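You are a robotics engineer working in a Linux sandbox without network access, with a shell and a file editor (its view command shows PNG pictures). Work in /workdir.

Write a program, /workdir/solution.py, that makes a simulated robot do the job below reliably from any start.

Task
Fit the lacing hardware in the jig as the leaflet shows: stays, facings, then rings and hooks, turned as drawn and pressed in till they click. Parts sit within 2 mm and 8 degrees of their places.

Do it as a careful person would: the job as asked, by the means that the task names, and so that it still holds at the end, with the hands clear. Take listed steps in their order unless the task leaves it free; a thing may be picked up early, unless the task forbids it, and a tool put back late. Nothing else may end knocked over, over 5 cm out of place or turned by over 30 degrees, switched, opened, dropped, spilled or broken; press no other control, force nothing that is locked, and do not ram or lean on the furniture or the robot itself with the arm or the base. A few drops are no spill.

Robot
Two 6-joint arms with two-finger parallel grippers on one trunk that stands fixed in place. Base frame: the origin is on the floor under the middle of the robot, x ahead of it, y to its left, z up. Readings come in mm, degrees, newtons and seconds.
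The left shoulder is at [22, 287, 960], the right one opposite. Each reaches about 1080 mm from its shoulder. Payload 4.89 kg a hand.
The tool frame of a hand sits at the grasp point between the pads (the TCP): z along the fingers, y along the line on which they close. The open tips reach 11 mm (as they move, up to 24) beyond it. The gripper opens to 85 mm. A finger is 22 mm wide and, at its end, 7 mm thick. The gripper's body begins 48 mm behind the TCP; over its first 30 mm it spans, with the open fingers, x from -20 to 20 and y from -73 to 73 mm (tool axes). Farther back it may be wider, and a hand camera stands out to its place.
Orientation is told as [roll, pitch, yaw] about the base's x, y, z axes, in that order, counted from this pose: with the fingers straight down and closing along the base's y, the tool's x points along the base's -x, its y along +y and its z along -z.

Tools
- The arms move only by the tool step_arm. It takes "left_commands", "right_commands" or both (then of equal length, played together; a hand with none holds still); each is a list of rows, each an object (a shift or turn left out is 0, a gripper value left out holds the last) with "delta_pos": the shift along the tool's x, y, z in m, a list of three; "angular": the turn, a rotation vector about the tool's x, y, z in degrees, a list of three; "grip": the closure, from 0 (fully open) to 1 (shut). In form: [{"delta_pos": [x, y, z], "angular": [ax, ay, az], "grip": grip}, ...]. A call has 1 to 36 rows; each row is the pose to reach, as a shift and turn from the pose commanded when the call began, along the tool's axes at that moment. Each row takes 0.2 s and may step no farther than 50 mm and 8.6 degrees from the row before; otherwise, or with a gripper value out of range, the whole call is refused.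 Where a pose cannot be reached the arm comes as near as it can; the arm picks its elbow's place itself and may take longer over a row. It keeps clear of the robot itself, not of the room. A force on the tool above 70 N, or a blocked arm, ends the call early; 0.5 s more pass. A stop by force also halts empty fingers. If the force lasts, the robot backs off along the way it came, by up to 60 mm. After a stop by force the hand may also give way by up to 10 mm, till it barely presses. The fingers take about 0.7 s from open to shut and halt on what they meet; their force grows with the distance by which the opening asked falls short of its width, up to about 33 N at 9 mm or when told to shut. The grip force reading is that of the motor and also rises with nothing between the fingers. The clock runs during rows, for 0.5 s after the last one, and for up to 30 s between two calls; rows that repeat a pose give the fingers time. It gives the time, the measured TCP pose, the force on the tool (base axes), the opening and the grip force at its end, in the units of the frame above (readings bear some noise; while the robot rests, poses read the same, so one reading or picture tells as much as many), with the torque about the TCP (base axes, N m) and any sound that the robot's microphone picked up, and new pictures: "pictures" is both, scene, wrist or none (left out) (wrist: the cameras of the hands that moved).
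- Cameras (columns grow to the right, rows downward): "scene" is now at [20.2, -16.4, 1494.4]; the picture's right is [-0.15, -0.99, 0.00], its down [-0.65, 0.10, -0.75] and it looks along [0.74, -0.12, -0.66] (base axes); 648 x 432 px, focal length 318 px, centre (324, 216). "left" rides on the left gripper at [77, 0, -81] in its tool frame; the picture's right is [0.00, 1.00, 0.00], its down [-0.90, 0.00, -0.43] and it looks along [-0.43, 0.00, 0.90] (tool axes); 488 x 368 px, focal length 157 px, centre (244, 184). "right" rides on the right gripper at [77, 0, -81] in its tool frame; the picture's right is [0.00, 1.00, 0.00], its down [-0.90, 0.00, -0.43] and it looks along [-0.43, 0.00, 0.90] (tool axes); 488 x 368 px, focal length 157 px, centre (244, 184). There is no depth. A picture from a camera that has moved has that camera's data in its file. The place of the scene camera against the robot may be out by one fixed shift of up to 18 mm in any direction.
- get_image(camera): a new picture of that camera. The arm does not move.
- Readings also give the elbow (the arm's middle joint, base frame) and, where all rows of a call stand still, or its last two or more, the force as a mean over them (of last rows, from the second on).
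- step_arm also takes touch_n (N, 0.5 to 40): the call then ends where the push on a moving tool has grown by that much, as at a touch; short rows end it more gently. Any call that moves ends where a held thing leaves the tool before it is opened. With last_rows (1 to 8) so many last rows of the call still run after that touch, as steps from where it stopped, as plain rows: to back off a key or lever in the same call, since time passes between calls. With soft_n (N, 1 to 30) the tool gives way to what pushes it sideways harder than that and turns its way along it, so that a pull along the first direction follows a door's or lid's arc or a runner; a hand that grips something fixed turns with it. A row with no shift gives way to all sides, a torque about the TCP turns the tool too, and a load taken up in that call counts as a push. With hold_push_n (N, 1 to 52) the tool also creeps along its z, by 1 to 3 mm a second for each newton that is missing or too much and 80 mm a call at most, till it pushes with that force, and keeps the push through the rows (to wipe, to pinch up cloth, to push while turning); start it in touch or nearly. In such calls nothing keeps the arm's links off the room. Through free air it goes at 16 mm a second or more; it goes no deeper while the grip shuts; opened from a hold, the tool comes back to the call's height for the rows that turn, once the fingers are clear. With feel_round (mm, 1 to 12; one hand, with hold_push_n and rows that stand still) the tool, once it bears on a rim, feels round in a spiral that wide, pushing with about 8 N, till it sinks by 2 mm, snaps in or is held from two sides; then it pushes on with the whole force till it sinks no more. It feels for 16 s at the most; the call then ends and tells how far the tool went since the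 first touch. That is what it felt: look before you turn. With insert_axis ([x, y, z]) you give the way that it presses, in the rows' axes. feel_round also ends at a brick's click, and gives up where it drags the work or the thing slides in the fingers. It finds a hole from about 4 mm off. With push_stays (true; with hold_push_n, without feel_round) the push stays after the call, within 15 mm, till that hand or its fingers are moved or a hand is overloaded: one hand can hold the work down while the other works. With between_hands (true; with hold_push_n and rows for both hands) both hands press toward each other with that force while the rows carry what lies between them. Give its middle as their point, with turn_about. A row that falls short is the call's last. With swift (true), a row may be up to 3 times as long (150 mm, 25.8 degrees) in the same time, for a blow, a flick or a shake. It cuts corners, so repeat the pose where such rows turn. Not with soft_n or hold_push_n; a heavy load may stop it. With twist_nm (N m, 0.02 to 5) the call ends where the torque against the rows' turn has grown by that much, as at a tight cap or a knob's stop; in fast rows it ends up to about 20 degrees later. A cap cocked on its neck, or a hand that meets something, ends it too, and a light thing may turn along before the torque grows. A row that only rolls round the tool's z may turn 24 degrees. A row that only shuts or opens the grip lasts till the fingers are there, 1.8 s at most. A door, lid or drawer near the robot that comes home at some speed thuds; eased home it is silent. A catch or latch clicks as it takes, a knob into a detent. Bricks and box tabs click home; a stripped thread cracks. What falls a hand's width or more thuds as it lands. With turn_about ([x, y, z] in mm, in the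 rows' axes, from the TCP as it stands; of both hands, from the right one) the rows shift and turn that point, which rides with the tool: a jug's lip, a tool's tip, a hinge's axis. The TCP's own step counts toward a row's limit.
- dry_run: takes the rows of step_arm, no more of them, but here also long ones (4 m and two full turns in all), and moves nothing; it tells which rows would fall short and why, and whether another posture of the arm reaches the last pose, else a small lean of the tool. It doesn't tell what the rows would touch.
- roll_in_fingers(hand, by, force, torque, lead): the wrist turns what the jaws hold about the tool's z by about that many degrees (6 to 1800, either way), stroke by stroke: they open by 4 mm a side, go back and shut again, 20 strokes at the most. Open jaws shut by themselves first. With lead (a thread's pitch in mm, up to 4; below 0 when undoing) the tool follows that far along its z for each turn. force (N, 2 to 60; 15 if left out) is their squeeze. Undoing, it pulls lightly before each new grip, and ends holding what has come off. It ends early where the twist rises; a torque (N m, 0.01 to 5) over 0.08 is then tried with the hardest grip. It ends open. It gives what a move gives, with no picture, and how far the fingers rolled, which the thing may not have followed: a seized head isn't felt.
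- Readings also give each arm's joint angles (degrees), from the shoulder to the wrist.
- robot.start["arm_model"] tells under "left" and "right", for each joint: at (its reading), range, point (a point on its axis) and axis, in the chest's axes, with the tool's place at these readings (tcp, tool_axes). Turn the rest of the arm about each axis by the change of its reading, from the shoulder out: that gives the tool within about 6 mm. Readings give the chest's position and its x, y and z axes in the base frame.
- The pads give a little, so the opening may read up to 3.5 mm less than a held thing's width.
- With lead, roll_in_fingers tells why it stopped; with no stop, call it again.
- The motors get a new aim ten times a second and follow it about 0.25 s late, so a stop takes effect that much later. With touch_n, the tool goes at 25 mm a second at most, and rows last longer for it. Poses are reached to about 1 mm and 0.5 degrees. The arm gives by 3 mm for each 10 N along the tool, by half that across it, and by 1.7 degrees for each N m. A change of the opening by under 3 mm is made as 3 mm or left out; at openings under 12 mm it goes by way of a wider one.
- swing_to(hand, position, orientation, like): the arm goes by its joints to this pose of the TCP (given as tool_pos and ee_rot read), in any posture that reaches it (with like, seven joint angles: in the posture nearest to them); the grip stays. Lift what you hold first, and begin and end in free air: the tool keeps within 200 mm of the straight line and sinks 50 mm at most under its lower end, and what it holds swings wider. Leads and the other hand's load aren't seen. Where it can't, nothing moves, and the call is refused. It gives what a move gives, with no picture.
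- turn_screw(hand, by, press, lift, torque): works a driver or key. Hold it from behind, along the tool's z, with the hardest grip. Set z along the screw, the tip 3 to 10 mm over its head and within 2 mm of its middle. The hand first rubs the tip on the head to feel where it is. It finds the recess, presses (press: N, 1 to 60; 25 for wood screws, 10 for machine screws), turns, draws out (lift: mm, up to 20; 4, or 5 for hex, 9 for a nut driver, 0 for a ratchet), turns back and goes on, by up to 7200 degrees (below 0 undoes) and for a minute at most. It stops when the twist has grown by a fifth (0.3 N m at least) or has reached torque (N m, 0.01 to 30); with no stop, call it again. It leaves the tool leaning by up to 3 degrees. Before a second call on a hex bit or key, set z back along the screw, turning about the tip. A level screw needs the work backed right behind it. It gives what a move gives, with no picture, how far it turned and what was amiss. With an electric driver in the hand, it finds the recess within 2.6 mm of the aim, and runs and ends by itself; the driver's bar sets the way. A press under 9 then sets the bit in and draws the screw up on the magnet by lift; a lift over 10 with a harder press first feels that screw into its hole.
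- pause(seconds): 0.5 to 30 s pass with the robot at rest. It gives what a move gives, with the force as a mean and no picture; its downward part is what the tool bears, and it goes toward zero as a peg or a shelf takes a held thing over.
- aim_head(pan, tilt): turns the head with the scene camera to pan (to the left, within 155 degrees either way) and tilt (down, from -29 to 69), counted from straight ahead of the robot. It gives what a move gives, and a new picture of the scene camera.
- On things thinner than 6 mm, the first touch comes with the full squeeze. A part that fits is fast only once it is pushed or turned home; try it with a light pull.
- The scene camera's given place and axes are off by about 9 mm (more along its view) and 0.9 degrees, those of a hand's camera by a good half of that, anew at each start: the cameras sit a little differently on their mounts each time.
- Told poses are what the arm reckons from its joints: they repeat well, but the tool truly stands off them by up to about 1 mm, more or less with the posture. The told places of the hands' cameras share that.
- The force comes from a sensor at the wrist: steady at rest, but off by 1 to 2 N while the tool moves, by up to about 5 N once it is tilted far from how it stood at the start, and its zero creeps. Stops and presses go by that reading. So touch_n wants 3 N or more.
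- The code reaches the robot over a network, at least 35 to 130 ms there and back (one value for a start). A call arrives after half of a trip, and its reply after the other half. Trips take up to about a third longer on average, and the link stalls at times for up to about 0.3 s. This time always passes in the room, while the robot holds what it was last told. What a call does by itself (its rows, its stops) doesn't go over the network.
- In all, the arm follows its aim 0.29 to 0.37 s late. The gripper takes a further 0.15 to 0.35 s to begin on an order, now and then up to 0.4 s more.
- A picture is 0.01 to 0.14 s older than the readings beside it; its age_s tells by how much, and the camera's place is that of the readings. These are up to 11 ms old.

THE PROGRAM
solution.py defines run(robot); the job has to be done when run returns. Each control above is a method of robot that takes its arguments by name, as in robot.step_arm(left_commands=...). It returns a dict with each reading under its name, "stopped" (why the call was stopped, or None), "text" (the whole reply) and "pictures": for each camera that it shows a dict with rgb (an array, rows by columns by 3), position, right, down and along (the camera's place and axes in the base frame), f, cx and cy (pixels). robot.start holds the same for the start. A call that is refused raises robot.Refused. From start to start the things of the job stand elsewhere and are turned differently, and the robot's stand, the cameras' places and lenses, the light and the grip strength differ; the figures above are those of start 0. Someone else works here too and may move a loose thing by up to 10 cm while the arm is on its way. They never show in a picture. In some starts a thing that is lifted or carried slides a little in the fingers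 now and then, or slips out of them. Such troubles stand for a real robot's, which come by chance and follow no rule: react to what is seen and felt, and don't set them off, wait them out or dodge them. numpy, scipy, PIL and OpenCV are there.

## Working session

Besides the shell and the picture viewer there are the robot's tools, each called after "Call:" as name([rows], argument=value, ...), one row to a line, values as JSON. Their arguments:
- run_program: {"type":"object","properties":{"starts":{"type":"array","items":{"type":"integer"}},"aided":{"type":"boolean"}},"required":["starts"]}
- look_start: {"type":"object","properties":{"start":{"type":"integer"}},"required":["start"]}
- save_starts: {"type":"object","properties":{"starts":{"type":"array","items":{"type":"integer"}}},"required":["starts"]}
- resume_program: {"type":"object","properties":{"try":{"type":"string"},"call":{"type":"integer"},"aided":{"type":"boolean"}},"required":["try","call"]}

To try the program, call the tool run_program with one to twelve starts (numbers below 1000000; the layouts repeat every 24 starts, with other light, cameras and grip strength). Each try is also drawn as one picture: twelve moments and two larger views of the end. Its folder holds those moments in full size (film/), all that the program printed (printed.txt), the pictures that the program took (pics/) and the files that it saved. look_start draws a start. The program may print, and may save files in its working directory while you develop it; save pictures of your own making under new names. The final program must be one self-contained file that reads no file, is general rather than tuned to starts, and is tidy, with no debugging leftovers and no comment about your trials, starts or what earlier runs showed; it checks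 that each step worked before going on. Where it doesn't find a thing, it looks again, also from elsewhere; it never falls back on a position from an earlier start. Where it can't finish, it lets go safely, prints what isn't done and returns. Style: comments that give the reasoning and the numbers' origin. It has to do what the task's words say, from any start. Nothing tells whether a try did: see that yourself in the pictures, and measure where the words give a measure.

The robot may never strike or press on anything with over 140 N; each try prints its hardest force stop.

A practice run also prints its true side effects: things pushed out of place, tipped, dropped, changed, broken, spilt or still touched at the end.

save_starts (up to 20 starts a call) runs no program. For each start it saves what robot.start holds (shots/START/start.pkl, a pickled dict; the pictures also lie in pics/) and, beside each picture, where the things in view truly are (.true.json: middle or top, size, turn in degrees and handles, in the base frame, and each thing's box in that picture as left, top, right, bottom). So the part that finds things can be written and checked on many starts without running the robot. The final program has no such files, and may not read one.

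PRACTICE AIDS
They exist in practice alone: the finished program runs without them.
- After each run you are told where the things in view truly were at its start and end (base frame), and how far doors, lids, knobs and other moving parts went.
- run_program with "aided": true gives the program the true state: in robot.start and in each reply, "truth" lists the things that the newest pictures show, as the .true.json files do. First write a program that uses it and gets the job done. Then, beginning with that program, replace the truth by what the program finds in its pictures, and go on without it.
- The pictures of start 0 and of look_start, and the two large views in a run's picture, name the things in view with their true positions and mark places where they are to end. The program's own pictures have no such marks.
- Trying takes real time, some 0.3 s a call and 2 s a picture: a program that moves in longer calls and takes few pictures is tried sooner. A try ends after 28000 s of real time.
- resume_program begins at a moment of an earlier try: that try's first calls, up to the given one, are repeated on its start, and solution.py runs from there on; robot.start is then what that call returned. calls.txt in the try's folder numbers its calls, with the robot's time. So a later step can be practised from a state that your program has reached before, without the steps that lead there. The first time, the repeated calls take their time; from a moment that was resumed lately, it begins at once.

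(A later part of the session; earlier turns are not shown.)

```bash
cd /workdir && cat src/c_parts.py src/d_find.py src/d_strip.py
```

```text
# ------------------------------------------------------------------ rings and hooks
# Part frame: origin where the pin leaves the plate, z up when fitted, y toward the loop
# or the hook's back wall. The shapes were fitted to close pictures of the parts.

PIN = 9


def lump(half_width, y0, y1, z0, z1, radii, x=0):
    """Surface points and normals of a box with edges rounded by radii along x, y, z."""
    low, high, radii = np.array([x - half_width, y0, z0]), np.array([x + half_width, y1, z1]), np.array(radii)
    points = np.stack(np.meshgrid(*(np.linspace(a, b, int((b - a) / .25) + 2) for a, b in zip(low, high))), -1)
    points = points[((points == low) | (points == high)).any(-1)]
    core = np.clip(points, low + radii, high - radii)
    out = unit((points - core) / radii)
    return np.hstack([core + radii * out, unit(out / radii)])


def plate(half_width, nose, back):
    return [lump(half_width, nose, back, 0, 2.4, (4, 4, .2)), lump(half_width, nose + 4, back, 0, 2.4, (.4, .4, .4)),
            lump(1.6, -1.6, 1.6, -PIN, 0, (1.6, 1.6, 4)), lump(1.6, -1.6, 1.6, -5, .5, (1.6, 1.6, .2))]


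def hook(half_width, tongue, top):
    return plate(half_width, -8.1, 8.4) + [
        lump(tongue, 6, 8.4, 1, top, (.6, .6, .6)),  # back wall
        lump(tongue, -5, 8.4, top - 2.4, top, (.6, .6, .6)),  # tongue
        lump(2.9, -6.3, -.5, 1.2, 3.6, (2.9, 2.9, 1.2))]  # dome


def ring():
    bow = [(x, y, y) for x, y, _ in heading(np.linspace(0, 180, 36)) * 7.5 + 12.35 * Y]
    return plate(5.7, -7.3, 8.9) + [
        lump(5.5, 4, 10.3, 1, 7.4, (2, 2, 2)),  # barrel
        lump(4.7, -6.4, 3, 0, 4.7, (4.7, 4.7, 2.35))] + [  # dome, then the loop's wire
        lump(1, a - 1, b + 1, 3.1, 5.1, (1, 1, 1), x) for x, a, b in bow + [(-7.5, 8, 12.35), (7.5, 8, 12.35)]]


def strokes(image, spread, floor):
    """An image's edges as complex numbers of twice their angle, so that light on dark
    counts like dark on light. Their strength is taken against that of the edges nearby."""
    slope = cv2.Sobel(image, -1, 1, 0, scale=1 / 8) + 1j * cv2.Sobel(image, -1, 0, 1, scale=1 / 8)
    twice = (slope ** 2).sum(2)
    strength = np.sqrt(abs(twice))
    return twice / (strength + 1e-6) / (cv2.GaussianBlur(strength, (0, 0), spread) + floor)


def pairs(field):
    return np.stack([field.real, field.imag], -1).astype(np.float32)


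def yellow(rgb):
    return (rgb[..., 1] - rgb[..., 2]) / (rgb[..., 1] + 5)


def facing(along):
    """Frames whose z runs along the given directions."""
    right = unit(np.cross(along, (.01, .02, 1)))
    return np.stack([right, np.cross(unit(along), right), unit(along)], -1)


class Patch:
    """A piece of a view, redrawn on the x-y plane of a frame, and its edges."""

    CELL, HALF = .5, 80  # mm a pixel, and pixels from the middle to the border

    def __init__(self, view, frame, neighbours=(), half=(HALF, HALF), cell=CELL):
        self.camera, self.cell, half = rigid(frame[:3, :3], view.eye), cell, np.array(half, int)
        origin = carry(inv(self.camera), frame[:3, 3])
        self.distance, self.centre = origin[2], half - origin[:2] / cell
        points = carry(frame, plane(*(np.arange(-n, n + 1) * cell for n in half), 0).swapaxes(0, 1))
        self.rgb = cv2.remap(view.rgb.astype(np.float32), view.pixels(points).astype(np.float32), None,
                             cv2.INTER_CUBIC, borderMode=cv2.BORDER_REPLICATE).clip(0, 255)
        light = np.log(cv2.GaussianBlur(self.rgb, (0, 0), .6) + 12)
        grey = light.mean(2, keepdims=True)
        # Colour weighs three times: shadows have none, so it tells a part from its shadow.
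        edges = strokes(np.dstack([grey, 1.5 * (light - grey)]), 3, .03)
        taken = np.zeros(edges.shape, np.uint8)  # edges that a known neighbour accounts for
        for other in neighbours:
            u, v = np.rint(self.pixels(carry(other.pose, other.shape.points))).clip(0, 2 * half).astype(int).T
            taken[v, u] = 1
        self.edges = pairs(edges * view.shows(points, 1, anywhere=True) * (1 - cv2.dilate(taken, None)))

    def pixels(self, points):
        local = (points - self.camera[:3, 3]) @ self.camera[:3, :3]
        return self.centre + local[..., :2] / local[..., 2:] * self.distance / self.cell


def close_up(view, point, neighbours=()):
    """What a camera aimed straight at a point would see round it."""
    return Patch(view, rigid(facing(point - view.eye), point), neighbours)


class Shape:
    """A kind of part: its surface, and its outlines from all sides."""

    SIDES, SPINS = 300, 30  # both about 12 degrees apart

    def __init__(self, name, lumps, sure, grips):
        self.name, self.sure, self.grips, cloud = name, sure, grips, np.vstack(lumps)
        cloud = cloud[np.unique(np.rint(cloud[:, :3] / .25), axis=0, return_index=True)[1]]
        self.points, self.normals = cloud[:, :3].astype(np.float32), cloud[:, 3:].astype(np.float32)
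        self.low, self.high = self.points.min(0), self.points.max(0)
        self.sparse = self.points[np.unique(np.rint(self.points / 1.3), axis=0, return_index=True)[1]]
        self.middle = (self.low + self.high) / 2
        self.half = int(norm(self.points - self.middle, axis=1).max()) + 2
        k = np.arange(self.SIDES) + .5  # a Fibonacci spiral spreads the sides evenly
        up = 1 - 2 * k / self.SIDES
        self.sides = facing(heading(137.508 * k) * np.sqrt(1 - up ** 2)[:, None] + up[:, None] * Z)
        self.outlines = None

    def draw(self, seen, distance):
        """Edges and depths of the part at a pose in a camera's frame, and where that drawing is centred."""
        # Each point fills its whole cell, which would fatten the part by 0.2 mm all round.
        points, normals = carry(seen, self.points - .2 * self.normals), self.normals @ seen[:3, :3].T
        order = np.flatnonzero(dot(points, normals) < .2 * distance)
        order = order[np.argsort(-points[order, 2])]
        points, middle, half = points[order], carry(seen, self.middle), 2 * self.half + 4
        corner = np.rint(middle[:2] / middle[2] * distance / Patch.CELL) - half
        u, v = (np.rint(points[:, :2] / points[:, 2:] * distance / Patch.CELL) - corner).clip(0, 2 * half).astype(int).T
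        image = np.zeros((2 * half + 1, 2 * half + 1, 4), np.float32)
        image[v, u] = np.c_[normals[order], points[:, 2]]
        solid = image[..., 3:] > 0
        depth = np.where(solid, image[..., 3:], middle[2] + 25).astype(np.float32)
        soft = cv2.GaussianBlur(np.dstack([.5 * image[..., :3], solid, depth / 25]).astype(np.float32), (0, 0), .8)
        return strokes(soft, 3, .12), cv2.erode(depth, np.ones((5, 5))), corner, solid[..., 0]

    def edges(self, pose, patch, count=300):
        """Points of the part that make edges in a patch, and the strokes that they should meet there."""
        seen = inv(patch.camera) @ pose
        field, depth, corner, _ = self.draw(seen, patch.distance)
        v, u = np.nonzero(abs(field) > .55)
        v, u = v[::len(v) // count + 1], u[::len(u) // count + 1]
        rays = np.c_[(np.c_[u, v] + corner) * Patch.CELL / patch.distance, np.ones(len(u))]
        weight = np.sqrt((abs(field) > .55).sum()) / len(u)
        return carry(inv(seen), rays * depth[v, u][:, None]), pairs(field[v, u]) * weight

    def tint(self, pose, patches):
        """How yellow the part is at a pose."""
        inside = carry(pose, self.sparse * .85)
        return np.mean([np.median(yellow(lookup(patch.rgb, patch.pixels(inside)))) for patch in patches])

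    def coarse(self, field):
        return cv2.GaussianBlur(field, (0, 0), 1.4)[::2, ::2]

    def guesses(self, patches, point, reach, count):
        """Poses within reach (mm) of a point whose outlines best meet the edges in all patches."""
        if self.outlines is None:
            drawn = [self.draw(shift(Z * 80) @ rigid(side.T) @ shift(-self.middle), 80)[0] for side in self.sides]
            self.outlines = unit(np.array([self.coarse(pairs(field))[2:-2, 2:-2].ravel() for field in drawn]))
        spins = np.arange(self.SPINS) * 360 / self.SPINS
        turns = (turn(spins[:, None] * Z)[:, None, :3, :3] @ self.sides.swapaxes(1, 2)).reshape(-1, 3, 3)
        steps = np.arange(-reach, reach + .1, 1.25)
        places = point + grid(steps, steps, steps)
        places = places[norm(places - point, axis=1) <= reach]
        tables, size, half = [], 2 * self.half + 1, self.half + reach
        for patch in patches:
            # Spin the picture instead of the outlines; one product then tries all sides at all shifts.
            table = np.empty((self.SPINS, self.SIDES, (2 * reach + 1) ** 2), np.float32)
            for k, spin in enumerate(spins):
                warp = cv2.getRotationMatrix2D((Patch.HALF,) * 2, spin, 1)
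                warp[:, 2] += 2 * half - Patch.HALF
                field = self.coarse(cv2.warpAffine(patch.edges, warp, (4 * half + 1,) * 2))
                field = pairs((field @ (1, 1j)) * np.exp(-2j * np.radians(spin)))
                windows = np.lib.stride_tricks.sliding_window_view(field, (size, size, 2))
                table[k] = self.outlines @ windows.reshape(-1, size * size * 2).T
            seen = patch.camera[:3, :3].T @ turns
            side = cKDTree(self.sides[:, :, 2]).query(seen[:, 2])[1]
            rest = seen @ self.sides[side]
            spin = np.rint(np.arctan2(rest[:, 1, 0], rest[:, 0, 0]) / 2 / np.pi * self.SPINS).astype(int) % self.SPINS
            spot = (patch.pixels(places) - Patch.HALF) @ (1, 1j) * Patch.CELL * np.exp(-1j * np.radians(spins))[:, None]
            u, v = np.moveaxis(np.rint(pairs(spot)).clip(-reach, reach).astype(int) + reach, -1, 0)
            tables.append((table[spin, side], spin, v * (2 * reach + 1) + u))
        hopeful = np.argsort(-sum(table.max(1) for table, _, _ in tables))[:1200]
        scores = sum(np.take_along_axis(table[hopeful], spot[spin[hopeful]], 1) for table, spin, spot in tables)
        poses = (rigid(turns[hopeful], places[scores.argmax(1)]) @ shift(-self.middle))[np.argsort(-scores.max(1))]
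        kept = []
        while len(poses) and len(kept) < count:
            kept.append(poses[0])
            poses = poses[norm(turn_of(inv(poses[0]) @ poses), axis=1) > 24]
        return kept

    def settle(self, patches, pose, shares, doubt=(4, 4, 4, .7, .7, .7)):
        """Moves a pose to where its edges meet the pictures' best; gives the score and the pose."""
        for share in shares:
            edges = [self.edges(pose, patch) for patch in patches]
            pose = climb(lambda poses: agreement(patches, edges, poses), pose, self.middle, share * np.array(doubt))
        return agreement(patches, [self.edges(pose, patch) for patch in patches], pose[None])[0], pose


def agreement(patches, edges, poses):
    return np.mean([(lookup(patch.edges, patch.pixels(carry(poses, points))) * wanted).sum((1, 2))
                    for patch, (points, wanted) in zip(patches, edges)], 0)


def climb(score, pose, middle, doubt, rounds=6, tries=60):
    """Seeks the best pose nearby: tries some at random, and draws the next ones like the best fifth."""
    chance, mean = np.random.default_rng(0), np.zeros(6)
    for _ in range(rounds):
        steps = chance.normal(size=(tries // 2, 6)) * doubt
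        steps = mean + np.vstack([steps, -steps])
        best = steps[np.argsort(-score(pose @ shift(middle) @ twist(steps) @ shift(-middle)))[:tries // 5]]
        doubt = .3 * doubt + .7 * np.sqrt(((best - mean) ** 2).mean(0))
        mean = best.mean(0)
    return pose @ shift(middle) @ twist(mean) @ shift(-middle)


# With each shape: the score that lies between those of real parts and of other busy spots,
# and its two sure grips, lengthwise and across: the axis, and the points that the pads touch.
RING = Shape("ring", ring(), 19, [(Y, [(0, -7.6, 1.2), (0, 21.1, 4.1)]), (X, [(-8.7, 10.5, 4.1), (8.7, 10.5, 4.1)])])
BLACK = Shape("black hook", hook(6.8, 4.7, 11.7), 17,
              [(Y, [(0, -8.3, 1.2), (0, 8.5, 1.2)]), (X, [(-7, 0, 1.2), (7, 4, 1.2)])])
SILVER = Shape("silver hook", hook(5.7, 3.3, 9.8), 13,
               [(Y, [(0, -8.3, 1.2), (0, 8.5, 1.2)]), (X, [(-6, 0, 1.2), (6, 4, 1.2)])])
# The leaflet: from TOE on, four rings, the black locking hook and three silver speed hooks.
ROW = [RING] * 4 + [BLACK] + [SILVER] * 3


class Part:
    def __init__(self, shape, pose):
        self.shape, self.pose = shape, pose

    @property
    def middle(self):
        return carry(self.pose, self.shape.middle)

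    @property
    def points(self):
        return carry(self.pose, self.shape.sparse)

    @property
    def box(self):
        return np.array([self.points.min(0), self.points.max(0)])

    def hole(self, holes=TRAY_HOLES):
        """The hole that the part stands in, if any."""
        apart = norm(holes - self.pose[:3, 3], axis=1)
        return holes[apart.argmin()] if apart.min() < 2.5 and angle(self.pose[:3, 2], Z) < 12 else None

    def rests(self):
        """A real part lies neither deep in a fixture nor high in the air, but its pin may be in a hole."""
        pin = carry(self.pose, -6 * Z)
        in_hole = norm((HOLES - pin)[:, :2], axis=1).min() < 3.5
        return -2.5 < box_gap(self.points[self.shape.sparse[:, 2] > (0 if in_hole else -PIN)], SOLIDS).min() < 8


HOLES = np.vstack([TRAY_HOLES] + [jig_holes(side, JIG_FLOOR) for side in (-1, 1)])


def surface(points):
    """The height of the fixtures under each point."""
    inside = ((points[..., None, :2] > SOLIDS[:, 0, :2]) & (points[..., None, :2] < SOLIDS[:, 1, :2])).all(-1)
    return (inside * SOLIDS[:, 1, 2]).max(-1)


def clarity(view, points, border=6):
    """From 0 to 1, how well a view shows points: from near by, and from above."""
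    sight = view.eye - points
    return (view.shows(points, border) * np.clip((58 - angle(sight, Z)) / 25, 0, 1)
            * np.clip((260 - norm(sight, axis=-1)) / 140, 0, 1))


def busy_map(views, holes):
    """Spots over the bench, and how much the views show edges of mixed directions there.

    The fixtures' edges are straight and shadows are soft, so this singles out small parts.
    """
    spots = plane(np.arange(-140, 200, 2.), np.arange(-500, 370, 2.), 0)
    spots[..., 2] = surface(spots) + 6
    total, weight = 0, 1e-3
    for view in views:
        light = np.log(cv2.GaussianBlur(view.rgb.astype(np.float32), (0, 0), .7) + 12)
        twice = ((cv2.Sobel(light, -1, 1, 0) + 1j * cv2.Sobel(light, -1, 0, 1)) ** 2).mean(2)
        edges = pairs(twice / (abs(twice) + .16))
        for hole in holes[find_holes(view, holes, 2)[0]]:
            rim = view.pixels(hole + HOLE_RIM * heading(np.arange(0, 360, 30)))
            cv2.fillConvexPoly(edges, np.rint(rim).astype(np.int32), 0)
        busy = cv2.GaussianBlur(norm(edges, axis=2), (0, 0), 5) - norm(cv2.GaussianBlur(edges, (0, 0), 5), axis=2)
        clear = clarity(view, spots)
        total, weight = total + clear * view.sample(spots, busy), weight + clear
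    return spots, total / weight * (weight > .15)


def best_views(views, point, count):
    """The clearest views of a point, from different sides."""
    worth, chosen = np.array([clarity(view, point, 15) for view in views]), []
    while len(chosen) < count and worth.max() > .05:
        chosen.append(views[worth.argmax()])
        worth *= [min(angle(view.eye - point, chosen[-1].eye - point) / 35, 1) for view in views]
    return chosen


def recognise(views, point, others, reach, count):
    """The part near a point, if there is one, and its score's lead over other turns of it."""
    neighbours = [other for other in others if norm(other.middle - point) < 50]
    patches = [close_up(view, point, neighbours) for view in views]
    # Brass reads about 0.6 on this scale, wood 0.3 to 0.45, steel and the bench 0.
    brass = np.mean([(yellow(patch.rgb[55:-55, 55:-55]) > .5).mean() for patch in patches]) > .03
    for shapes in [[RING]] * int(brass) + [[SILVER, BLACK]]:
        found = []
        for shape in shapes:
            fits = [shape.settle(patches, pose, [1.5]) for pose in shape.guesses(patches, point, reach, count)]
            fits = [shape.settle(patches, pose, [1, .5]) for _, pose in sorted(fits, key=first)[count // 2:]]
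            fits = [(score, pose) for score, pose in fits if Part(shape, pose).rests()]
            if fits:
                score, pose = max(fits, key=first)
                rivals = [rival for rival, other in fits if norm(turn_of(inv(pose) @ other)) > 30]
                tint = shape.tint(pose, patches)
                if score > shape.sure and (tint > .35 if shape is RING else tint < .18):
                    # The larger shape has more edges to score with, so it must win by a tenth.
                    found.append((score / (1.1 if shape is BLACK else 1), score / max(rivals + [1]), Part(shape, pose)))
        if found:
            _, lead, part = max(found, key=first)
            hole = part.hole()
            if hole is not None:  # the hole leaves nothing open but the part's turn and a little play
                upright = shift(hole) @ turn(Z * bearing(part.pose[:3, 0]))
                part.pose = part.shape.settle(patches, upright, [1, .5], (0, 0, 2, .2, .2, 0))[1]
            return part, lead
    return None, 0


# ------------------------------------------------------------------ stays and facings
# Strip frame: origin on the top face, amid the holes, on the line of the first four.

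class Strip:
    def __init__(self, kind, side):
        self.kind, self.side, self.thick = kind, side, STRIPS[kind]["thick"]
        self.name = f"{'near' if side < 0 else 'far'} {kind}"
        self.pose = shift((side * STRIPS[kind]["rack_x"], RACK_Y, RACK_TOP + self.thick))
        # The first strip's place on the rack is free for all, and within reach of both arms.
        self.relay = shift((-STRIPS["stay"]["rack_x"], RACK_Y, RACK_TOP + self.thick))
        self.seat = shift((side * ROW_X, 0, STRIPS[kind]["seat"] + self.thick))
        self.holes = row_holes(side)
        corners = np.c_[STRIP_OUTLINE * (side, 1), np.zeros(len(STRIP_OUTLINE))]
        sides = np.roll(corners, -1, 0) - corners
        outline = [(corner + way * share, np.cross(Z, unit(way))) for corner, way in zip(corners, sides)
                   for share in np.arange(1, norm(way), 2) / norm(way)]
        rims = [(hole + 2.1 * way, way) for hole in self.holes for way in heading(np.arange(0, 360, 20))]
        self.rim, normals = np.array(outline + rims).swapaxes(0, 1)
        self.strokes = pairs((normals @ (1, 1j, 0)) ** 2) / len(normals)

    @property
    def points(self):
        return carry(self.pose, self.rim)

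    def edges_at(self, y):
        """The strip's two long edges at a place along it."""
        outer, inner = STRIP_OUTLINE[8:1:-1], STRIP_OUTLINE[11:]
        return np.array([(self.side * np.interp(y, edge[:, 1], edge[:, 0]), y, 0) for edge in (inner, outer)])

    def search(self, view, guesses, reach, cell):
        """The best match of outline and holes within reach (mm) of any of the guessed poses."""
        half = np.rint(np.array([40, 110]) / cell).astype(int)
        drawn = np.zeros((*(2 * half[::-1] + 1), 2), np.float32)
        u, v = (np.rint(self.rim[:, :2] / cell).astype(int) + half).T
        np.add.at(drawn, (v, u), self.strokes)
        drawn, margin, found = cv2.GaussianBlur(drawn, (0, 0), .7), int(reach / cell), []
        for guess in guesses:
            patch = Patch(view, guess, half=half + margin, cell=cell)
            fit = cv2.matchTemplate(patch.edges, drawn, cv2.TM_CCORR)
            v, u = np.unravel_index(fit.argmax(), fit.shape)
            pose = guess @ shift(cell * np.array([u - margin, v - margin, 0]))
            found.append((fit.max() * self.has_colour(view, pose), pose))
        return max(found, key=first)

    def has_colour(self, view, pose):
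        """Red over green is about 0.35 on leather, 0.2 on wood and under 0.1 on a stay."""
        points = carry(pose, self.holes + (self.side * 7, 0, 0))
        red, green, _ = np.median(view.sample(points), 0) + 1
        return 1 - green / red > .24 if self.kind == "facing" else 1 - green / red < .14

    def settle(self, views, pose, doubt):
        """Moves a pose within its doubt to where the edges meet best; gives the score and the pose."""
        for cell, share in ((1.5, 1), (1, .5), (.5, .25), (.5, .12)):
            patches = [Patch(view, pose, half=(55 / cell, 125 / cell), cell=cell) for view in views]
            edges = [(self.rim, self.strokes)] * len(views)
            pose = climb(lambda poses: agreement(patches, edges, poses), pose, np.zeros(3), share * np.array(doubt))
        shown = np.mean([view.shows(carry(pose, self.rim), anywhere=True) for view in views])
        return agreement(patches, edges, pose[None])[0] / max(shown, .4), pose

    def rest(self, pose):
        """Takes a seen pose. Its height is only good to 1 mm, so on the rack the rack's own is better."""
        rack = RACK_TOP + self.thick
        if abs(carry(pose, self.holes)[:, 2] - rack).max() < 2.2:
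            pose = shift((*pose[:2, 3], rack)) @ turn(Z * bearing(pose[:3, 0]))
        self.pose = pose

    def seated(self):
        """An end that rides on the jig's rim is seen 0.6 mm higher still, as all heights are."""
        miss, rim = self.miss(), JIG_RIM + self.thick - self.seat[2, 3]
        return abs(miss[:, :2]).max() < 1.3 and miss[:, 2].max() < .6 + rim / 2

    def miss(self):
        """How far the end holes lie from their places in the jig."""
        return carry(self.pose, self.holes[[0, -1]]) - carry(self.seat, self.holes[[0, -1]])
```

```bash
cd /workdir && cat src/e_plan.py; free -m; nproc
```

```text
# ------------------------------------------------------------------ choosing grasps
# Costs are rough odds against success, on the scale of one for each degree by which
# a pin still leans when it is let go.

YAWS = np.arange(0, 360, 15)
SKIM = .2  # the least gap between a fingertip and what is below it


class Table:
    """Columns of equal length; indexing picks rows."""

    def __init__(self, **columns):
        self.__dict__ = columns

    def __getitem__(self, rows):
        return Table(**{name: column[rows] for name, column in vars(self).items()})

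    def __len__(self):
        return len(self.cost)

    @staticmethod
    def join(tables):
        return Table(**{name: np.concatenate([vars(table)[name] for table in tables]) for name in vars(tables[0])})

    def best(self, count=None):
        return self[np.argsort(self.cost)[:count]]


def top_edges(low, high):
    corners = np.array([(low[0], low[1]), (high[0], low[1]), high[:2], (low[0], high[1]), low[:2]])
    points = np.vstack([np.linspace(a, b, int(norm(b - a) / 2)) for a, b in zip(corners, corners[1:])])
    return np.c_[points, np.full(len(points), high[2])]


def finger_gap(tools, width, opening, solids, others):
    """How near the fingers come to walls and to other things, open or shut; below 0 if they hit."""
    boxes = finger_boxes(opening)
    boxes[:, 1, 2] += tip_reach(width) - tip_reach(opening)
    points = carry(tools, finger_sweep(width, opening))
    gap, low_end, high_end = np.full(len(tools), 9.), points.min(1) - 9, points.max(1) + 9

    def miss(near, cloud, margin):
        near = near & (gap > 0)
        cloud = cloud[box_gap(cloud, [(low_end[near].min(0), high_end[near].max(0))]) < 0] if near.any() else []
        if len(cloud):
            gap[near] = np.minimum(gap[near], box_gap(carry(inv(tools[near]), cloud), boxes).min(1) - margin)

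    for low, high in solids:  # to skim a top is harmless, so only points below it count
        near = ((low_end < high) & (high_end > low)).all(1) & (low_end[:, 2] + 9 < high[2]) & (gap > 0)
        aside = box_gap(points[near, :, :2], [(low[:2], high[:2])])
        gap[near] = np.minimum(gap[near], np.where(points[near, :, 2] < high[2], aside, 9).min(1))
        miss(near, top_edges(low, high), 0)
    for other in others:
        cloud = other.points[::3]
        miss(((low_end < cloud.max(0)) & (high_end > cloud.min(0))).all(1), cloud, .7)
    return gap


def hand_fits(hand, tools, opening, others):
    solids = np.concatenate([SOLIDS] + [[other.box] for other in others])
    fits = hand.reaches(tools)
    fits[fits] = hand.spare(tools[fits], opening, 5, False, solids) > 0
    return fits


def lowest_finger(tools, width):
    """Height of the fingers' lowest corner, for tools that close along a level line."""
    return tools[..., 2, 3] + tip_reach(width) * tools[..., 2, 2] - 11 * abs(tools[..., 2, 0])


def on_jig(part):
    return surface(part.middle) >= JIG_FLOOR


def grips(part, kinds):
    """Lines to close along: kind, axis, width, the two points that the pads touch, and a cost.

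    Kinds 0 and 1 are the shape's sure grips. Kind 2 is any level line, to get a part out of a corner.
    """
    for kind, (axis, touched) in enumerate(part.shape.grips):
        if kind in kinds:
            touched = np.array(touched)
            yield kind, part.pose[:3, :3] @ axis, np.ptp(touched @ axis), carry(part.pose, touched), 4 * kind
    if 2 in kinds:
        points = part.points
        for axis in heading(np.r_[np.arange(0, 180, 15), bearing(part.pose[:3, :3].T)]):
            along = points @ axis
            touched = np.array([points[along < along.min() + .6].mean(0), points[along > along.max() - .6].mean(0)])
            # A grip whose two points do not face each other twists the part as it shuts.
            yield 2, axis, np.ptp(along), touched, 12 + .7 * angle(touched[1] - touched[0], axis)


def holds(hand, part, others, kinds):
    """The free grasps of a part."""
    tables, grounds = [], [FACING_TOP] * int(on_jig(part))
    for kind, axis, width, touched, cost in grips(part, kinds):
        if abs(axis[2]) > .65:
            continue
        down = unit(axis * axis[2] - Z)
        frame = rigid(np.stack([np.cross(axis, down), axis, down], 1), touched.mean(0))
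        pitch, flip, aside = grid(np.arange(-60, 61, 7.5 if kind < 2 else 15), (0, 180), np.linspace(-8.4, 8.4, 7)).T
        tools = (frame @ turn(pitch[:, None] * Y) @ turn(flip[:, None] * Z)
                 @ shift(aside[:, None] * X - tip_reach(width) * Z))
        # The plates are thin, so besides some set depths come those at which the tips just skim what is below.
        lowest = carry(tools, finger_sweep(width, width + 8))[..., 2].min(1)
        skims = [(lowest - ground - SKIM) / -tools[:, 2, 2] for ground in set(surface(touched)) | set(grounds)]
        depths = np.array(skims + [np.full(len(tools), depth) for depth in (1.6, 2.6, 4.2, 7.5)])
        tools = (tools @ shift(depths[..., None] * Z))[depths < 11]
        local = carry(inv(tools), touched)
        cover = np.minimum(11 - abs(local[..., 0]), tip_reach(width) - local[..., 2]).min(1)
        same = np.ones(len(tools))
        table = Table(tool=tools, width=width * same, kind=kind * same,
                      cost=cost + 25 / np.maximum(cover, .1) + .1 * angle(tools[:, :3, 2], -Z))
        table = table[(cover > .7) & (lowest_finger(tools, width) > 0)]
        table = table[hand_fits(hand, table.tool, width + 8, others)]
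        for play in (8, 4.5) if len(table) else ():
            gap = finger_gap(table.tool, width, width + play, hand.job.solids, others)
            tables.append(table[gap > .5])
            tables[-1].opening = tables[-1].width + play
            tables[-1].cost += 12 / gap[gap > .5] + 40 / play
    if not tables:
        return []
    grasps = Table.join(tables)
    for failed in hand.job.failures:  # after a miss, try something else
        grasps.cost += 25 * ((norm(grasps.tool[:, :3, 3] - failed[:3, 3], axis=1) < 12)
                             & (abs(grasps.tool[:, :3, 1] @ failed[:3, 1]) > .95))
    return grasps


def stand_costs(hands, seat):
    """For each hole of the tray and each of YAWS: how far a hand must lean to take a part from there to a seat."""
    pitch, flip = grid(np.arange(-30, 31, 7.5), (0, 180)).T
    grasps = turn(pitch[:, None] * Y) @ turn(flip[:, None] * Z) @ shift(Z * 25) @ DOWN
    stands = shift(TRAY_HOLES)[:, None, None] @ turn(YAWS[:, None, None] * Z) @ grasps
    leans = np.min([np.where(hand.reaches(stands, -4) & hand.reaches(seat @ grasps, -4), abs(pitch), 50)
                    for hand in hands], (0, 3))
    return np.max([np.roll(leans, step, 1) for step in (-1, 0, 1)], 0)  # a part turns a little as it drops in


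def plan_fitting(hand, part, others, seat):
    """The best lengthwise grasp from above that also suits a seat in the jig, or None."""
    grasps = holds(hand, part, others, [0])
    if not len(grasps):
        return None
    grasps.goal = seat @ inv(part.pose) @ grasps.tool
    grasps.lean = angle(grasps.goal[:, :3, 2], -Z)
    grasps.cost += grasps.lean + abs(carry(inv(grasps.goal), seat[:3, 3])[:, 0])
    grasps = grasps[(grasps.lean < 35) & (lowest_finger(grasps.goal, grasps.width) > seat[2, 3] - .3)]
    grasps = grasps[hand_fits(hand, grasps.goal, 36, others)]
    if len(grasps):
        grasps = grasps[finger_gap(grasps.goal, grasps.width[0], grasps.width[0] + 4.5, [], others) > .3]
    return grasps.best()[0] if len(grasps) else None


def plan_move(hand, part, others, kinds, place_costs):
    """The best grasp and place on the tray to bring a part nearer to standing in a hole, or None.

    A grasp can only turn a part about the line that it closes along. If that brings the pin within
    50 degrees of plumb it is aimed at a hole; else the part is laid down, to be grasped anew.
    """
    grasps = holds(hand, part, others, kinds)
    if not len(grasps):
        return None
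    # First the hand's pitch at the tray, with the hole at the origin.
    pitches = np.arange(-80, 81, 5)
    ways = grasps.best(1200)
    ways = ways[np.repeat(np.arange(len(ways)), len(pitches))]
    ways.pitch = np.resize(pitches, len(ways))
    tools = turn(ways.pitch[:, None] * Y) @ DOWN
    poses = tools @ inv(ways.tool) @ part.pose
    ways.lean = angle(poses[:, :3, 2], Z)
    head = part.shape.sparse[part.shape.sparse[:, 2] > 0][::8]
    tip = carry(poses, (1.2 - PIN) * Z) - 1.2 * Z
    fingers = lowest_finger(tools, ways.width)
    body = (poses[:, 2, :3] @ head.T).min(1) + poses[:, 2, 3]
    ways.sink = np.minimum(fingers, body) - tip[:, 2]  # how deep the pin may go
    ways.aimed = (ways.lean < 50) & (ways.sink > 2.2)
    drop = np.maximum(np.minimum(body, tip[:, 2]) - fingers, 0)
    ways.cost += .05 * abs(ways.pitch) + np.where(ways.aimed, ways.lean + 40 / np.maximum(ways.sink, 1),
                                                  75 + 2 * drop + .3 * np.maximum(ways.lean - 60, 0))
    spot = np.where(ways.aimed[:, None], tip, carry(poses, part.shape.middle))
    spot[:, 2] = np.minimum(np.minimum(fingers, body), np.where(ways.aimed, np.inf, tip[:, 2]))
    ways.goal = shift(-spot) @ tools
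    # Then the hole and the side that the hand comes from, for the best way at each pitch.
    ways = Table.join([ways[ways.pitch == pitch].best(1) for pitch in pitches])
    hole, yaw = grid(np.flatnonzero(np.isfinite(place_costs[:, 0])), YAWS).T
    count = len(ways)
    ways = ways[np.repeat(np.arange(count), len(hole))]
    ways.hole = np.tile(hole, count).astype(int)
    ways.goal = shift(TRAY_HOLES[ways.hole]) @ turn(np.tile(yaw, count)[:, None] * Z) @ ways.goal
    ways.pose = ways.goal @ inv(ways.tool) @ part.pose
    rolls = posture(hand.mirror, hand.board @ np.stack([ways.tool, ways.goal]))[3]
    yaw = np.rint(bearing(ways.pose[:, :3, 0]) / 15).astype(int) % len(YAWS)
    borders = (abs(TRAY_HOLES[:, :2] - TRAY_HOLES[:, :2].mean(0)) > 40).sum(1)[ways.hole]
    # A part that is laid down may roll, and is best grasped again if its top faces the free side, the robot's.
    ways.cost += .02 * abs(rolls[0] - rolls[1]) + np.where(
        ways.aimed, place_costs[ways.hole, yaw] + (1 + ways.lean / 12) * borders,
        .2 * place_costs[ways.hole].min(1) + 6 * borders + 4 * ways.pose[:, 0, 2])
    ways = ways.best()
    for start in range(0, len(ways), 800):
        some = ways[start:start + 800]
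        some = some[hand_fits(hand, some.goal, 36, others)]
        for k in range(len(some)):
            way = some[k]
            if (box_gap(carry(way.pose, part.shape.sparse), [other.box for other in others]).min() > 8
                    and finger_gap(way.goal[None], way.width, way.width + 7, [], others)[0] > 3):
                return way
    return None


def plan_drag(hand, part, others):
    """For a part that no grasp reaches: shut fingers on its top, and the way toward the most room."""
    points = part.points
    top, ways = points[points[:, 2] > points[:, 2].max() - 1].mean(0), heading(np.arange(0, 360, 30))
    walls = [box for box in hand.job.solids if box[1, 2] > points[:, 2].min() + 2]
    rest = np.vstack([other.points[::5] for other in others])

    def room(moved):
        return min(box_gap(moved, walls).min(), cKDTree(rest).query(moved)[0].min(), moved[:, 0].min() - BENCH_EDGE)

    way = max(ways, key=lambda way: room(points[::4] + 5 * way) + min(room(points[::4] + 12 * way), 8))
    lean, side, spin = grid((0, 15, 30), np.arange(0, 360, 45), np.arange(0, 360, 30)).T
    tools = shift(top) @ turn(lean[:, None] * heading(side)) @ turn(spin[:, None] * Z) @ DOWN @ shift(-Z * tip_reach(0))
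    costs = lean + hand.effort(tools) + 30 / np.maximum(finger_gap(tools, 0, 0, hand.job.solids, others), .1)
    ways = Table(tool=tools, goal=shift(12 * way) @ tools, cost=costs)
    ways = ways[hand_fits(hand, ways.tool, 0, others) & hand_fits(hand, ways.goal, 0, others)]
    return ways.best()[0] if len(ways) else None


def plan_strip(hand, strip, others):
    """The best grasp across a strip, with the pose to lay it down in: its seat, or else the rack; or None.

    In the jig the fingers must come between the two rims. They hold best toward TOE, where the strip
    hardly tapers, and the camera should look along it. The tips go 3.8 mm deep if they can: with less
    than 3 they tend to press the strip out, and with more the jig's floor stops them too early.
    """
    tables = []
    for y in np.arange(-76, 81, 12):
        ends = np.array([strip.edges_at(y + step) for step in (-11, 11)])
        along, width = ends[1].mean(0) - ends[0].mean(0), norm(ends[0, 0] - ends[0, 1])
        pitch, flip, depth, way = grid(np.arange(-35, 36, 5), (0, 180), (3.8, 2.9, 2.3, 1.8), range(3)).T
        # The rack has room under the strip, so there the hand may lean a little to reach farther.
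        rack, lean = way > 0, 7 * (way == 2)
        tools = turn(Z * (bearing(along) + flip)[:, None]) @ turn(pitch[:, None] * Y) @ DOWN
        tools = shift(-Z * (lowest_finger(tools, width) + depth + width / 2 * np.radians(lean))[:, None]
                      - tip_reach(width) * tools[:, :3, 2] * (1, 1, 0)) @ tools
        tools = shift(ends.mean((0, 1))) @ turn(-lean[:, None] * unit(along)) @ tools
        same, pose = np.ones(len(tools)), np.where(rack[:, None, None], strip.relay, strip.seat)
        table = Table(tool=strip.pose @ tools, goal=pose @ tools, pose=pose, width=width * same,
                      opening=(width + 10) * same,
                      cost=abs(y - 44) / 2 + pitch ** 2 / 25 + flip / 2 + 40 * (3.8 - depth) ** 2 + 120 * rack + lean)
        table = table[norm(pose[:, :3, 3] - strip.pose[:3, 3], axis=1) > 5 * rack - 1]
        table = table[hand_fits(hand, table.tool, width + 10, []) & hand_fits(hand, table.goal, width + 10, [])]
        if len(table):
            gap = np.minimum(finger_gap(table.tool, width, width + 10, hand.job.solids, others),
                             finger_gap(shift(2.2 * Z) @ table.goal, width, width + 10, hand.job.solids, []))
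            table.cost += 20 / np.maximum(gap, .1)
            tables.append(table[gap > .5])
    ways = Table.join(tables) if tables else []
    for failed in hand.job.failures if tables else ():
        ways.cost += 15 * (norm(ways.tool[:, :3, 3] - failed[:3, 3], axis=1) < 10)
    return ways.best()[0] if len(ways) else None
               total        used        free      shared  buff/cache   available
Mem:            3984         353        3550          13         306        3631
Swap:              0           0           0
2
```

Call:
run_program(starts=[9,1,0,3], aided=true)

```text
start 9: the program ran to its end; ended at 51 s after 16 calls; force stops 0; side effects: none; picture: runs/018_start9/film.png
truly, at the start (base frame, mm): white backing stay middle [798.0, 121.0, 777.0], turned -90.0 degrees; leather facing middle [749.0, 121.0, 777.0], turned -90.0 degrees; white backing stay middle [866.0, 121.0, 777.0], turned 90.0 degrees; leather facing middle [915.0, 121.0, 777.0], turned 90.0 degrees; brass lace ring middle [741.0, -434.0, 764.0], turned 83.0 degrees; brass lace ring middle [767.0, -393.0, 778.0], turned -90.0 degrees; brass lace ring middle [713.0, -204.0, 769.0], turned 142.0 degrees; brass lace ring middle [871.0, -260.0, 773.0], turned 109.0 degrees; brass lace ring middle [812.0, -357.0, 778.0], turned -90.0 degrees; brass lace ring middle [877.0, -443.0, 768.0], turned -130.0 degrees; silver speed hook middle [719.0, -184.0, 768.0], turned -89.0 degrees; silver speed hook middle [718.0, -362.0, 767.0], turned -92.0 degrees; silver speed hook middle [839.0, -442.0, 767.0], turned -73.0 degrees; silver speed hook middle [799.0, -441.0, 767.0], turned -66.0 degrees; black locking hook middle [710.0, -298.0, 767.0], turned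 13.0 degrees; setting jig middle [832.0, -120.0, 778.0], turned -90.0 degrees
truly, at the end (base frame, mm): white backing stay middle [798.0, 121.0, 777.0], turned -90.0 degrees; leather facing middle [749.0, 121.0, 777.0], turned -90.0 degrees; white backing stay middle [866.0, 121.0, 777.0], turned 90.0 degrees; brass lace ring middle [937.0, -202.0, 767.0], turned 46.0 degrees; brass lace ring middle [767.0, -393.0, 778.0], turned -90.0 degrees; brass lace ring middle [713.0, -204.0, 769.0], turned 142.0 degrees; brass lace ring middle [871.0, -260.0, 773.0], turned 109.0 degrees; brass lace ring middle [812.0, -357.0, 778.0], turned -90.0 degrees; silver speed hook middle [719.0, -184.0, 768.0], turned -89.0 degrees; silver speed hook middle [718.0, -362.0, 767.0], turned -92.0 degrees; silver speed hook middle [946.0, -284.0, 766.0], turned 129.0 degrees; black locking hook middle [710.0, -298.0, 767.0], turned 13.0 degrees; black locking hook middle [957.0, -340.0, 767.0], turned 50.0 degrees; setting jig middle [832.0, -120.0, 778.0], turned -90.0 degrees; hardware kit board middle [832.0, -95.0, 769.0], turned -90.0 degrees; boot tongue middle [1064.0, -133.0, 868.0], turned to -0.0 degrees (shut 0.0, open 75.0)
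truly, parts that move: boot tongue turns from 0 (shut) to 75 (open) degrees: -0 at the start, -0 to -0 on the way, -0 at the end
END fitted 0 laid 0 sim 51 real 39 cpu 3 mem 119

start 1: the program ran to its end; ended at 1136 s after 430 calls; force stops 0; side effects: none; picture: runs/018_start1/film.png
truly, at the start (base frame, mm): white backing stay middle [798.0, 271.0, 777.0], turned -90.0 degrees; leather facing middle [749.0, 271.0, 777.0], turned -90.0 degrees; white backing stay middle [866.0, 271.0, 777.0], turned 90.0 degrees; leather facing middle [915.0, 271.0, 777.0], turned 90.0 degrees; brass lace ring middle [869.0, -114.0, 778.0], turned -177.0 degrees; brass lace ring middle [812.0, -268.0, 776.0], turned 32.0 degrees; brass lace ring middle [767.0, -243.0, 778.0], turned -90.0 degrees; brass lace ring middle [812.0, -135.0, 778.0], turned -90.0 degrees; brass lace ring middle [711.0, 14.0, 765.0], turned 111.0 degrees; brass lace ring middle [950.0, -237.0, 765.0], turned -10.0 degrees; brass lace ring middle [955.0, -191.0, 765.0], turned -54.0 degrees; silver speed hook middle [721.0, -69.0, 766.0], turned -47.0 degrees; silver speed hook middle [712.0, -255.0, 768.0], turned -159.0 degrees; silver speed hook middle [920.0, -288.0, 769.0], turned -85.0 degrees; silver speed hook middle [735.0, -312.0, 766.0], turned -84.0 degrees; black locking hook middle [710.0, 61.0, 768.0], turned 178.0 degrees
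truly, at the end (base frame, mm): white backing stay middle [790.0, 29.0, 786.0], turned -90.0 degrees; leather facing middle [791.0, 28.0, 789.0], turned -89.0 degrees; leather facing middle [874.0, 29.0, 788.0], turned 90.0 degrees; brass lace ring middle [856.0, 90.0, 789.0], turned 91.0 degrees; brass lace ring middle [856.0, 42.0, 789.0], turned 90.0 degrees; brass lace ring middle [808.0, 113.0, 789.0], turned -90.0 degrees; brass lace ring middle [856.0, 114.0, 789.0], turned 89.0 degrees; brass lace ring middle [856.0, 66.0, 789.0], turned 90.0 degrees; brass lace ring middle [808.0, 65.0, 789.0], turned -90.0 degrees; brass lace ring middle [808.0, 90.0, 789.0], turned -90.0 degrees; silver speed hook middle [942.0, 17.0, 766.0], turned 120.0 degrees; black locking hook middle [710.0, 61.0, 768.0], turned 178.0 degrees; setting jig middle [832.0, 30.0, 778.0], turned -90.0 degrees; hardware kit board middle [832.0, 55.0, 769.0], turned -90.0 degrees; boot tongue middle [1064.0, 17.0, 868.0], turned to -0.0 degrees (shut 0.0, open 75.0); boot upper middle [1069.0, 19.0, 827.0], turned -86.0 degrees
truly, parts that move: boot tongue turns from 0 (shut) to 75 (open) degrees: -0 at the start, -0 to -0 on the way, -0 at the end; detector switch slides from 0 (shut) to 16 (open) mm: 0 at the start, 0 to 0 on the way, 0 at the end; zero key slides from 0 (shut) to 6 (open) mm: -0 at the start, -0 to -0 on the way, -0 at the end; count key slides from 0 (shut) to 6 (open) mm: -0 at the start, -0 to -0 on the way, -0 at the end
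END fitted 7 laid 4 sim 1136 real 1075 cpu 104 mem 277

start 0: the program ran to its end; ended at 997 s after 383 calls; force stops 0; side effects: none; picture: runs/018_start0/film.png
truly, at the start (base frame, mm): white backing stay middle [698.0, 121.0, 777.0], turned -90.0 degrees; leather facing middle [649.0, 121.0, 777.0], turned -90.0 degrees; white backing stay middle [766.0, 121.0, 777.0], turned 90.0 degrees; leather facing middle [815.0, 121.0, 777.0], turned 90.0 degrees; brass lace ring middle [634.0, -164.0, 768.0], turned -49.0 degrees; brass lace ring middle [621.0, -444.0, 765.0], turned 170.0 degrees; brass lace ring middle [834.0, -171.0, 768.0], turned 78.0 degrees; brass lace ring middle [712.0, -321.0, 778.0], turned -90.0 degrees; brass lace ring middle [695.0, -455.0, 768.0], turned -80.0 degrees; brass lace ring middle [840.0, -394.0, 767.0], turned 97.0 degrees; silver speed hook middle [626.0, -364.0, 767.0], turned 152.0 degrees; silver speed hook middle [625.0, -322.0, 767.0], turned 174.0 degrees; silver speed hook middle [751.0, -393.0, 779.0], turned -90.0 degrees; silver speed hook middle [848.0, -335.0, 769.0], turned -47.0 degrees; silver speed hook middle [632.0, -55.0, 774.0], turned 96.0 degrees; black locking hook middle [688.0, -255.0, 775.0], turned 26.0 degrees
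truly, at the end (base frame, mm): white backing stay middle [690.0, -121.0, 785.0], turned -90.0 degrees; leather facing middle [690.0, -121.0, 788.0], turned -90.0 degrees; white backing stay middle [775.0, -121.0, 785.0], turned 90.0 degrees; leather facing middle [775.0, -121.0, 788.0], turned 90.0 degrees; brass lace ring middle [709.0, -36.0, 789.0], turned -90.0 degrees; brass lace ring middle [757.0, -365.0, 784.0], turned -121.0 degrees; brass lace ring middle [709.0, -60.0, 789.0], turned -89.0 degrees; brass lace ring middle [780.0, -301.0, 784.0], turned -153.0 degrees; brass lace ring middle [757.0, -36.0, 789.0], turned 91.0 degrees; brass lace ring middle [695.0, -318.0, 787.0], turned 169.0 degrees; brass lace ring middle [757.0, -60.0, 789.0], turned 91.0 degrees; silver speed hook middle [625.0, -364.0, 766.0], turned 148.0 degrees; silver speed hook middle [623.0, -321.0, 766.0], turned 180.0 degrees; silver speed hook middle [827.0, -95.0, 774.0], turned -95.0 degrees; silver speed hook middle [750.0, -392.0, 779.0], turned -32.0 degrees; silver speed hook middle [874.0, -284.0, 769.0], turned -53.0 degrees
truly, parts that move: count key slides from 0 (shut) to 6 (open) mm: -0 at the start, -0 to -0 on the way, -0 at the end; boot tongue turns from 0 (shut) to 75 (open) degrees: -0 at the start, -0 to -0 on the way, -0 at the end; zero key slides from 0 (shut) to 6 (open) mm: -0 at the start, -0 to -0 on the way, -0 at the end
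END fitted 5 laid 4 sim 997 real 1295 cpu 100 mem 278

start 3: the program ran to its end; ended at 894 s after 328 calls; force stops 0; side effects: none; picture: runs/018_start3/film.png
truly, at the start (base frame, mm): white backing stay middle [648.0, 171.0, 777.0], turned -90.0 degrees; leather facing middle [599.0, 171.0, 777.0], turned -90.0 degrees; white backing stay middle [716.0, 171.0, 777.0], turned 90.0 degrees; leather facing middle [765.0, 171.0, 777.0], turned 90.0 degrees; brass lace ring middle [550.0, -321.0, 766.0], turned 63.0 degrees; brass lace ring middle [617.0, -307.0, 778.0], turned -90.0 degrees; brass lace ring middle [575.0, -39.0, 768.0], turned -7.0 degrees; brass lace ring middle [765.0, -395.0, 769.0], turned 45.0 degrees; brass lace ring middle [567.0, -126.0, 765.0], turned 64.0 degrees; brass lace ring middle [571.0, -257.0, 765.0], turned -23.0 degrees; silver speed hook middle [674.0, -205.0, 774.0], turned -34.0 degrees; silver speed hook middle [705.0, -403.0, 766.0], turned 145.0 degrees; silver speed hook middle [624.0, -398.0, 766.0], turned -37.0 degrees; black locking hook middle [700.0, -308.0, 780.0], turned 138.0 degrees; black locking hook middle [745.0, -343.0, 780.0], turned -90.0 degrees; setting jig middle [682.0, -70.0, 778.0], turned -90.0 degrees
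truly, at the end (base frame, mm): white backing stay middle [640.0, -71.0, 785.0], turned -90.0 degrees; leather facing middle [640.0, -71.0, 788.0], turned -90.0 degrees; white backing stay middle [725.0, -71.0, 785.0], turned 90.0 degrees; leather facing middle [725.0, -71.0, 788.0], turned 90.0 degrees; brass lace ring middle [797.0, -329.0, 765.0], turned 103.0 degrees; brass lace ring middle [707.0, -10.0, 789.0], turned 90.0 degrees; brass lace ring middle [707.0, 14.0, 789.0], turned 91.0 degrees; brass lace ring middle [621.0, -283.0, 787.0], turned -109.0 degrees; brass lace ring middle [679.0, -259.0, 787.0], turned -119.0 degrees; brass lace ring middle [657.0, -237.0, 784.0], turned -14.0 degrees; brass lace ring middle [659.0, 14.0, 789.0], turned -89.0 degrees; brass lace ring middle [793.0, -143.0, 765.0], turned -30.0 degrees; silver speed hook middle [675.0, -204.0, 774.0], turned -33.0 degrees; silver speed hook middle [624.0, -398.0, 766.0], turned -37.0 degrees; silver speed hook middle [799.0, -247.0, 766.0], turned 175.0 degrees; silver speed hook middle [797.0, -199.0, 768.0], turned 18.0 degrees
truly, parts that move: boot tongue turns from 0 (shut) to 75 (open) degrees: -0 at the start, -0 to -0 on the way, -0 at the end; detector switch slides from 0 (shut) to 16 (open) mm: 0 at the start, 0 to 0 on the way, 0 at the end; count key slides from 0 (shut) to 6 (open) mm: -0 at the start, -0 to -0 on the way, -0 at the end; zero key slides from 0 (shut) to 6 (open) mm: -0 at the start, -0 to -0 on the way, -0 at the end
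END fitted 3 laid 4 sim 894 real 911 cpu 106 mem 272
```

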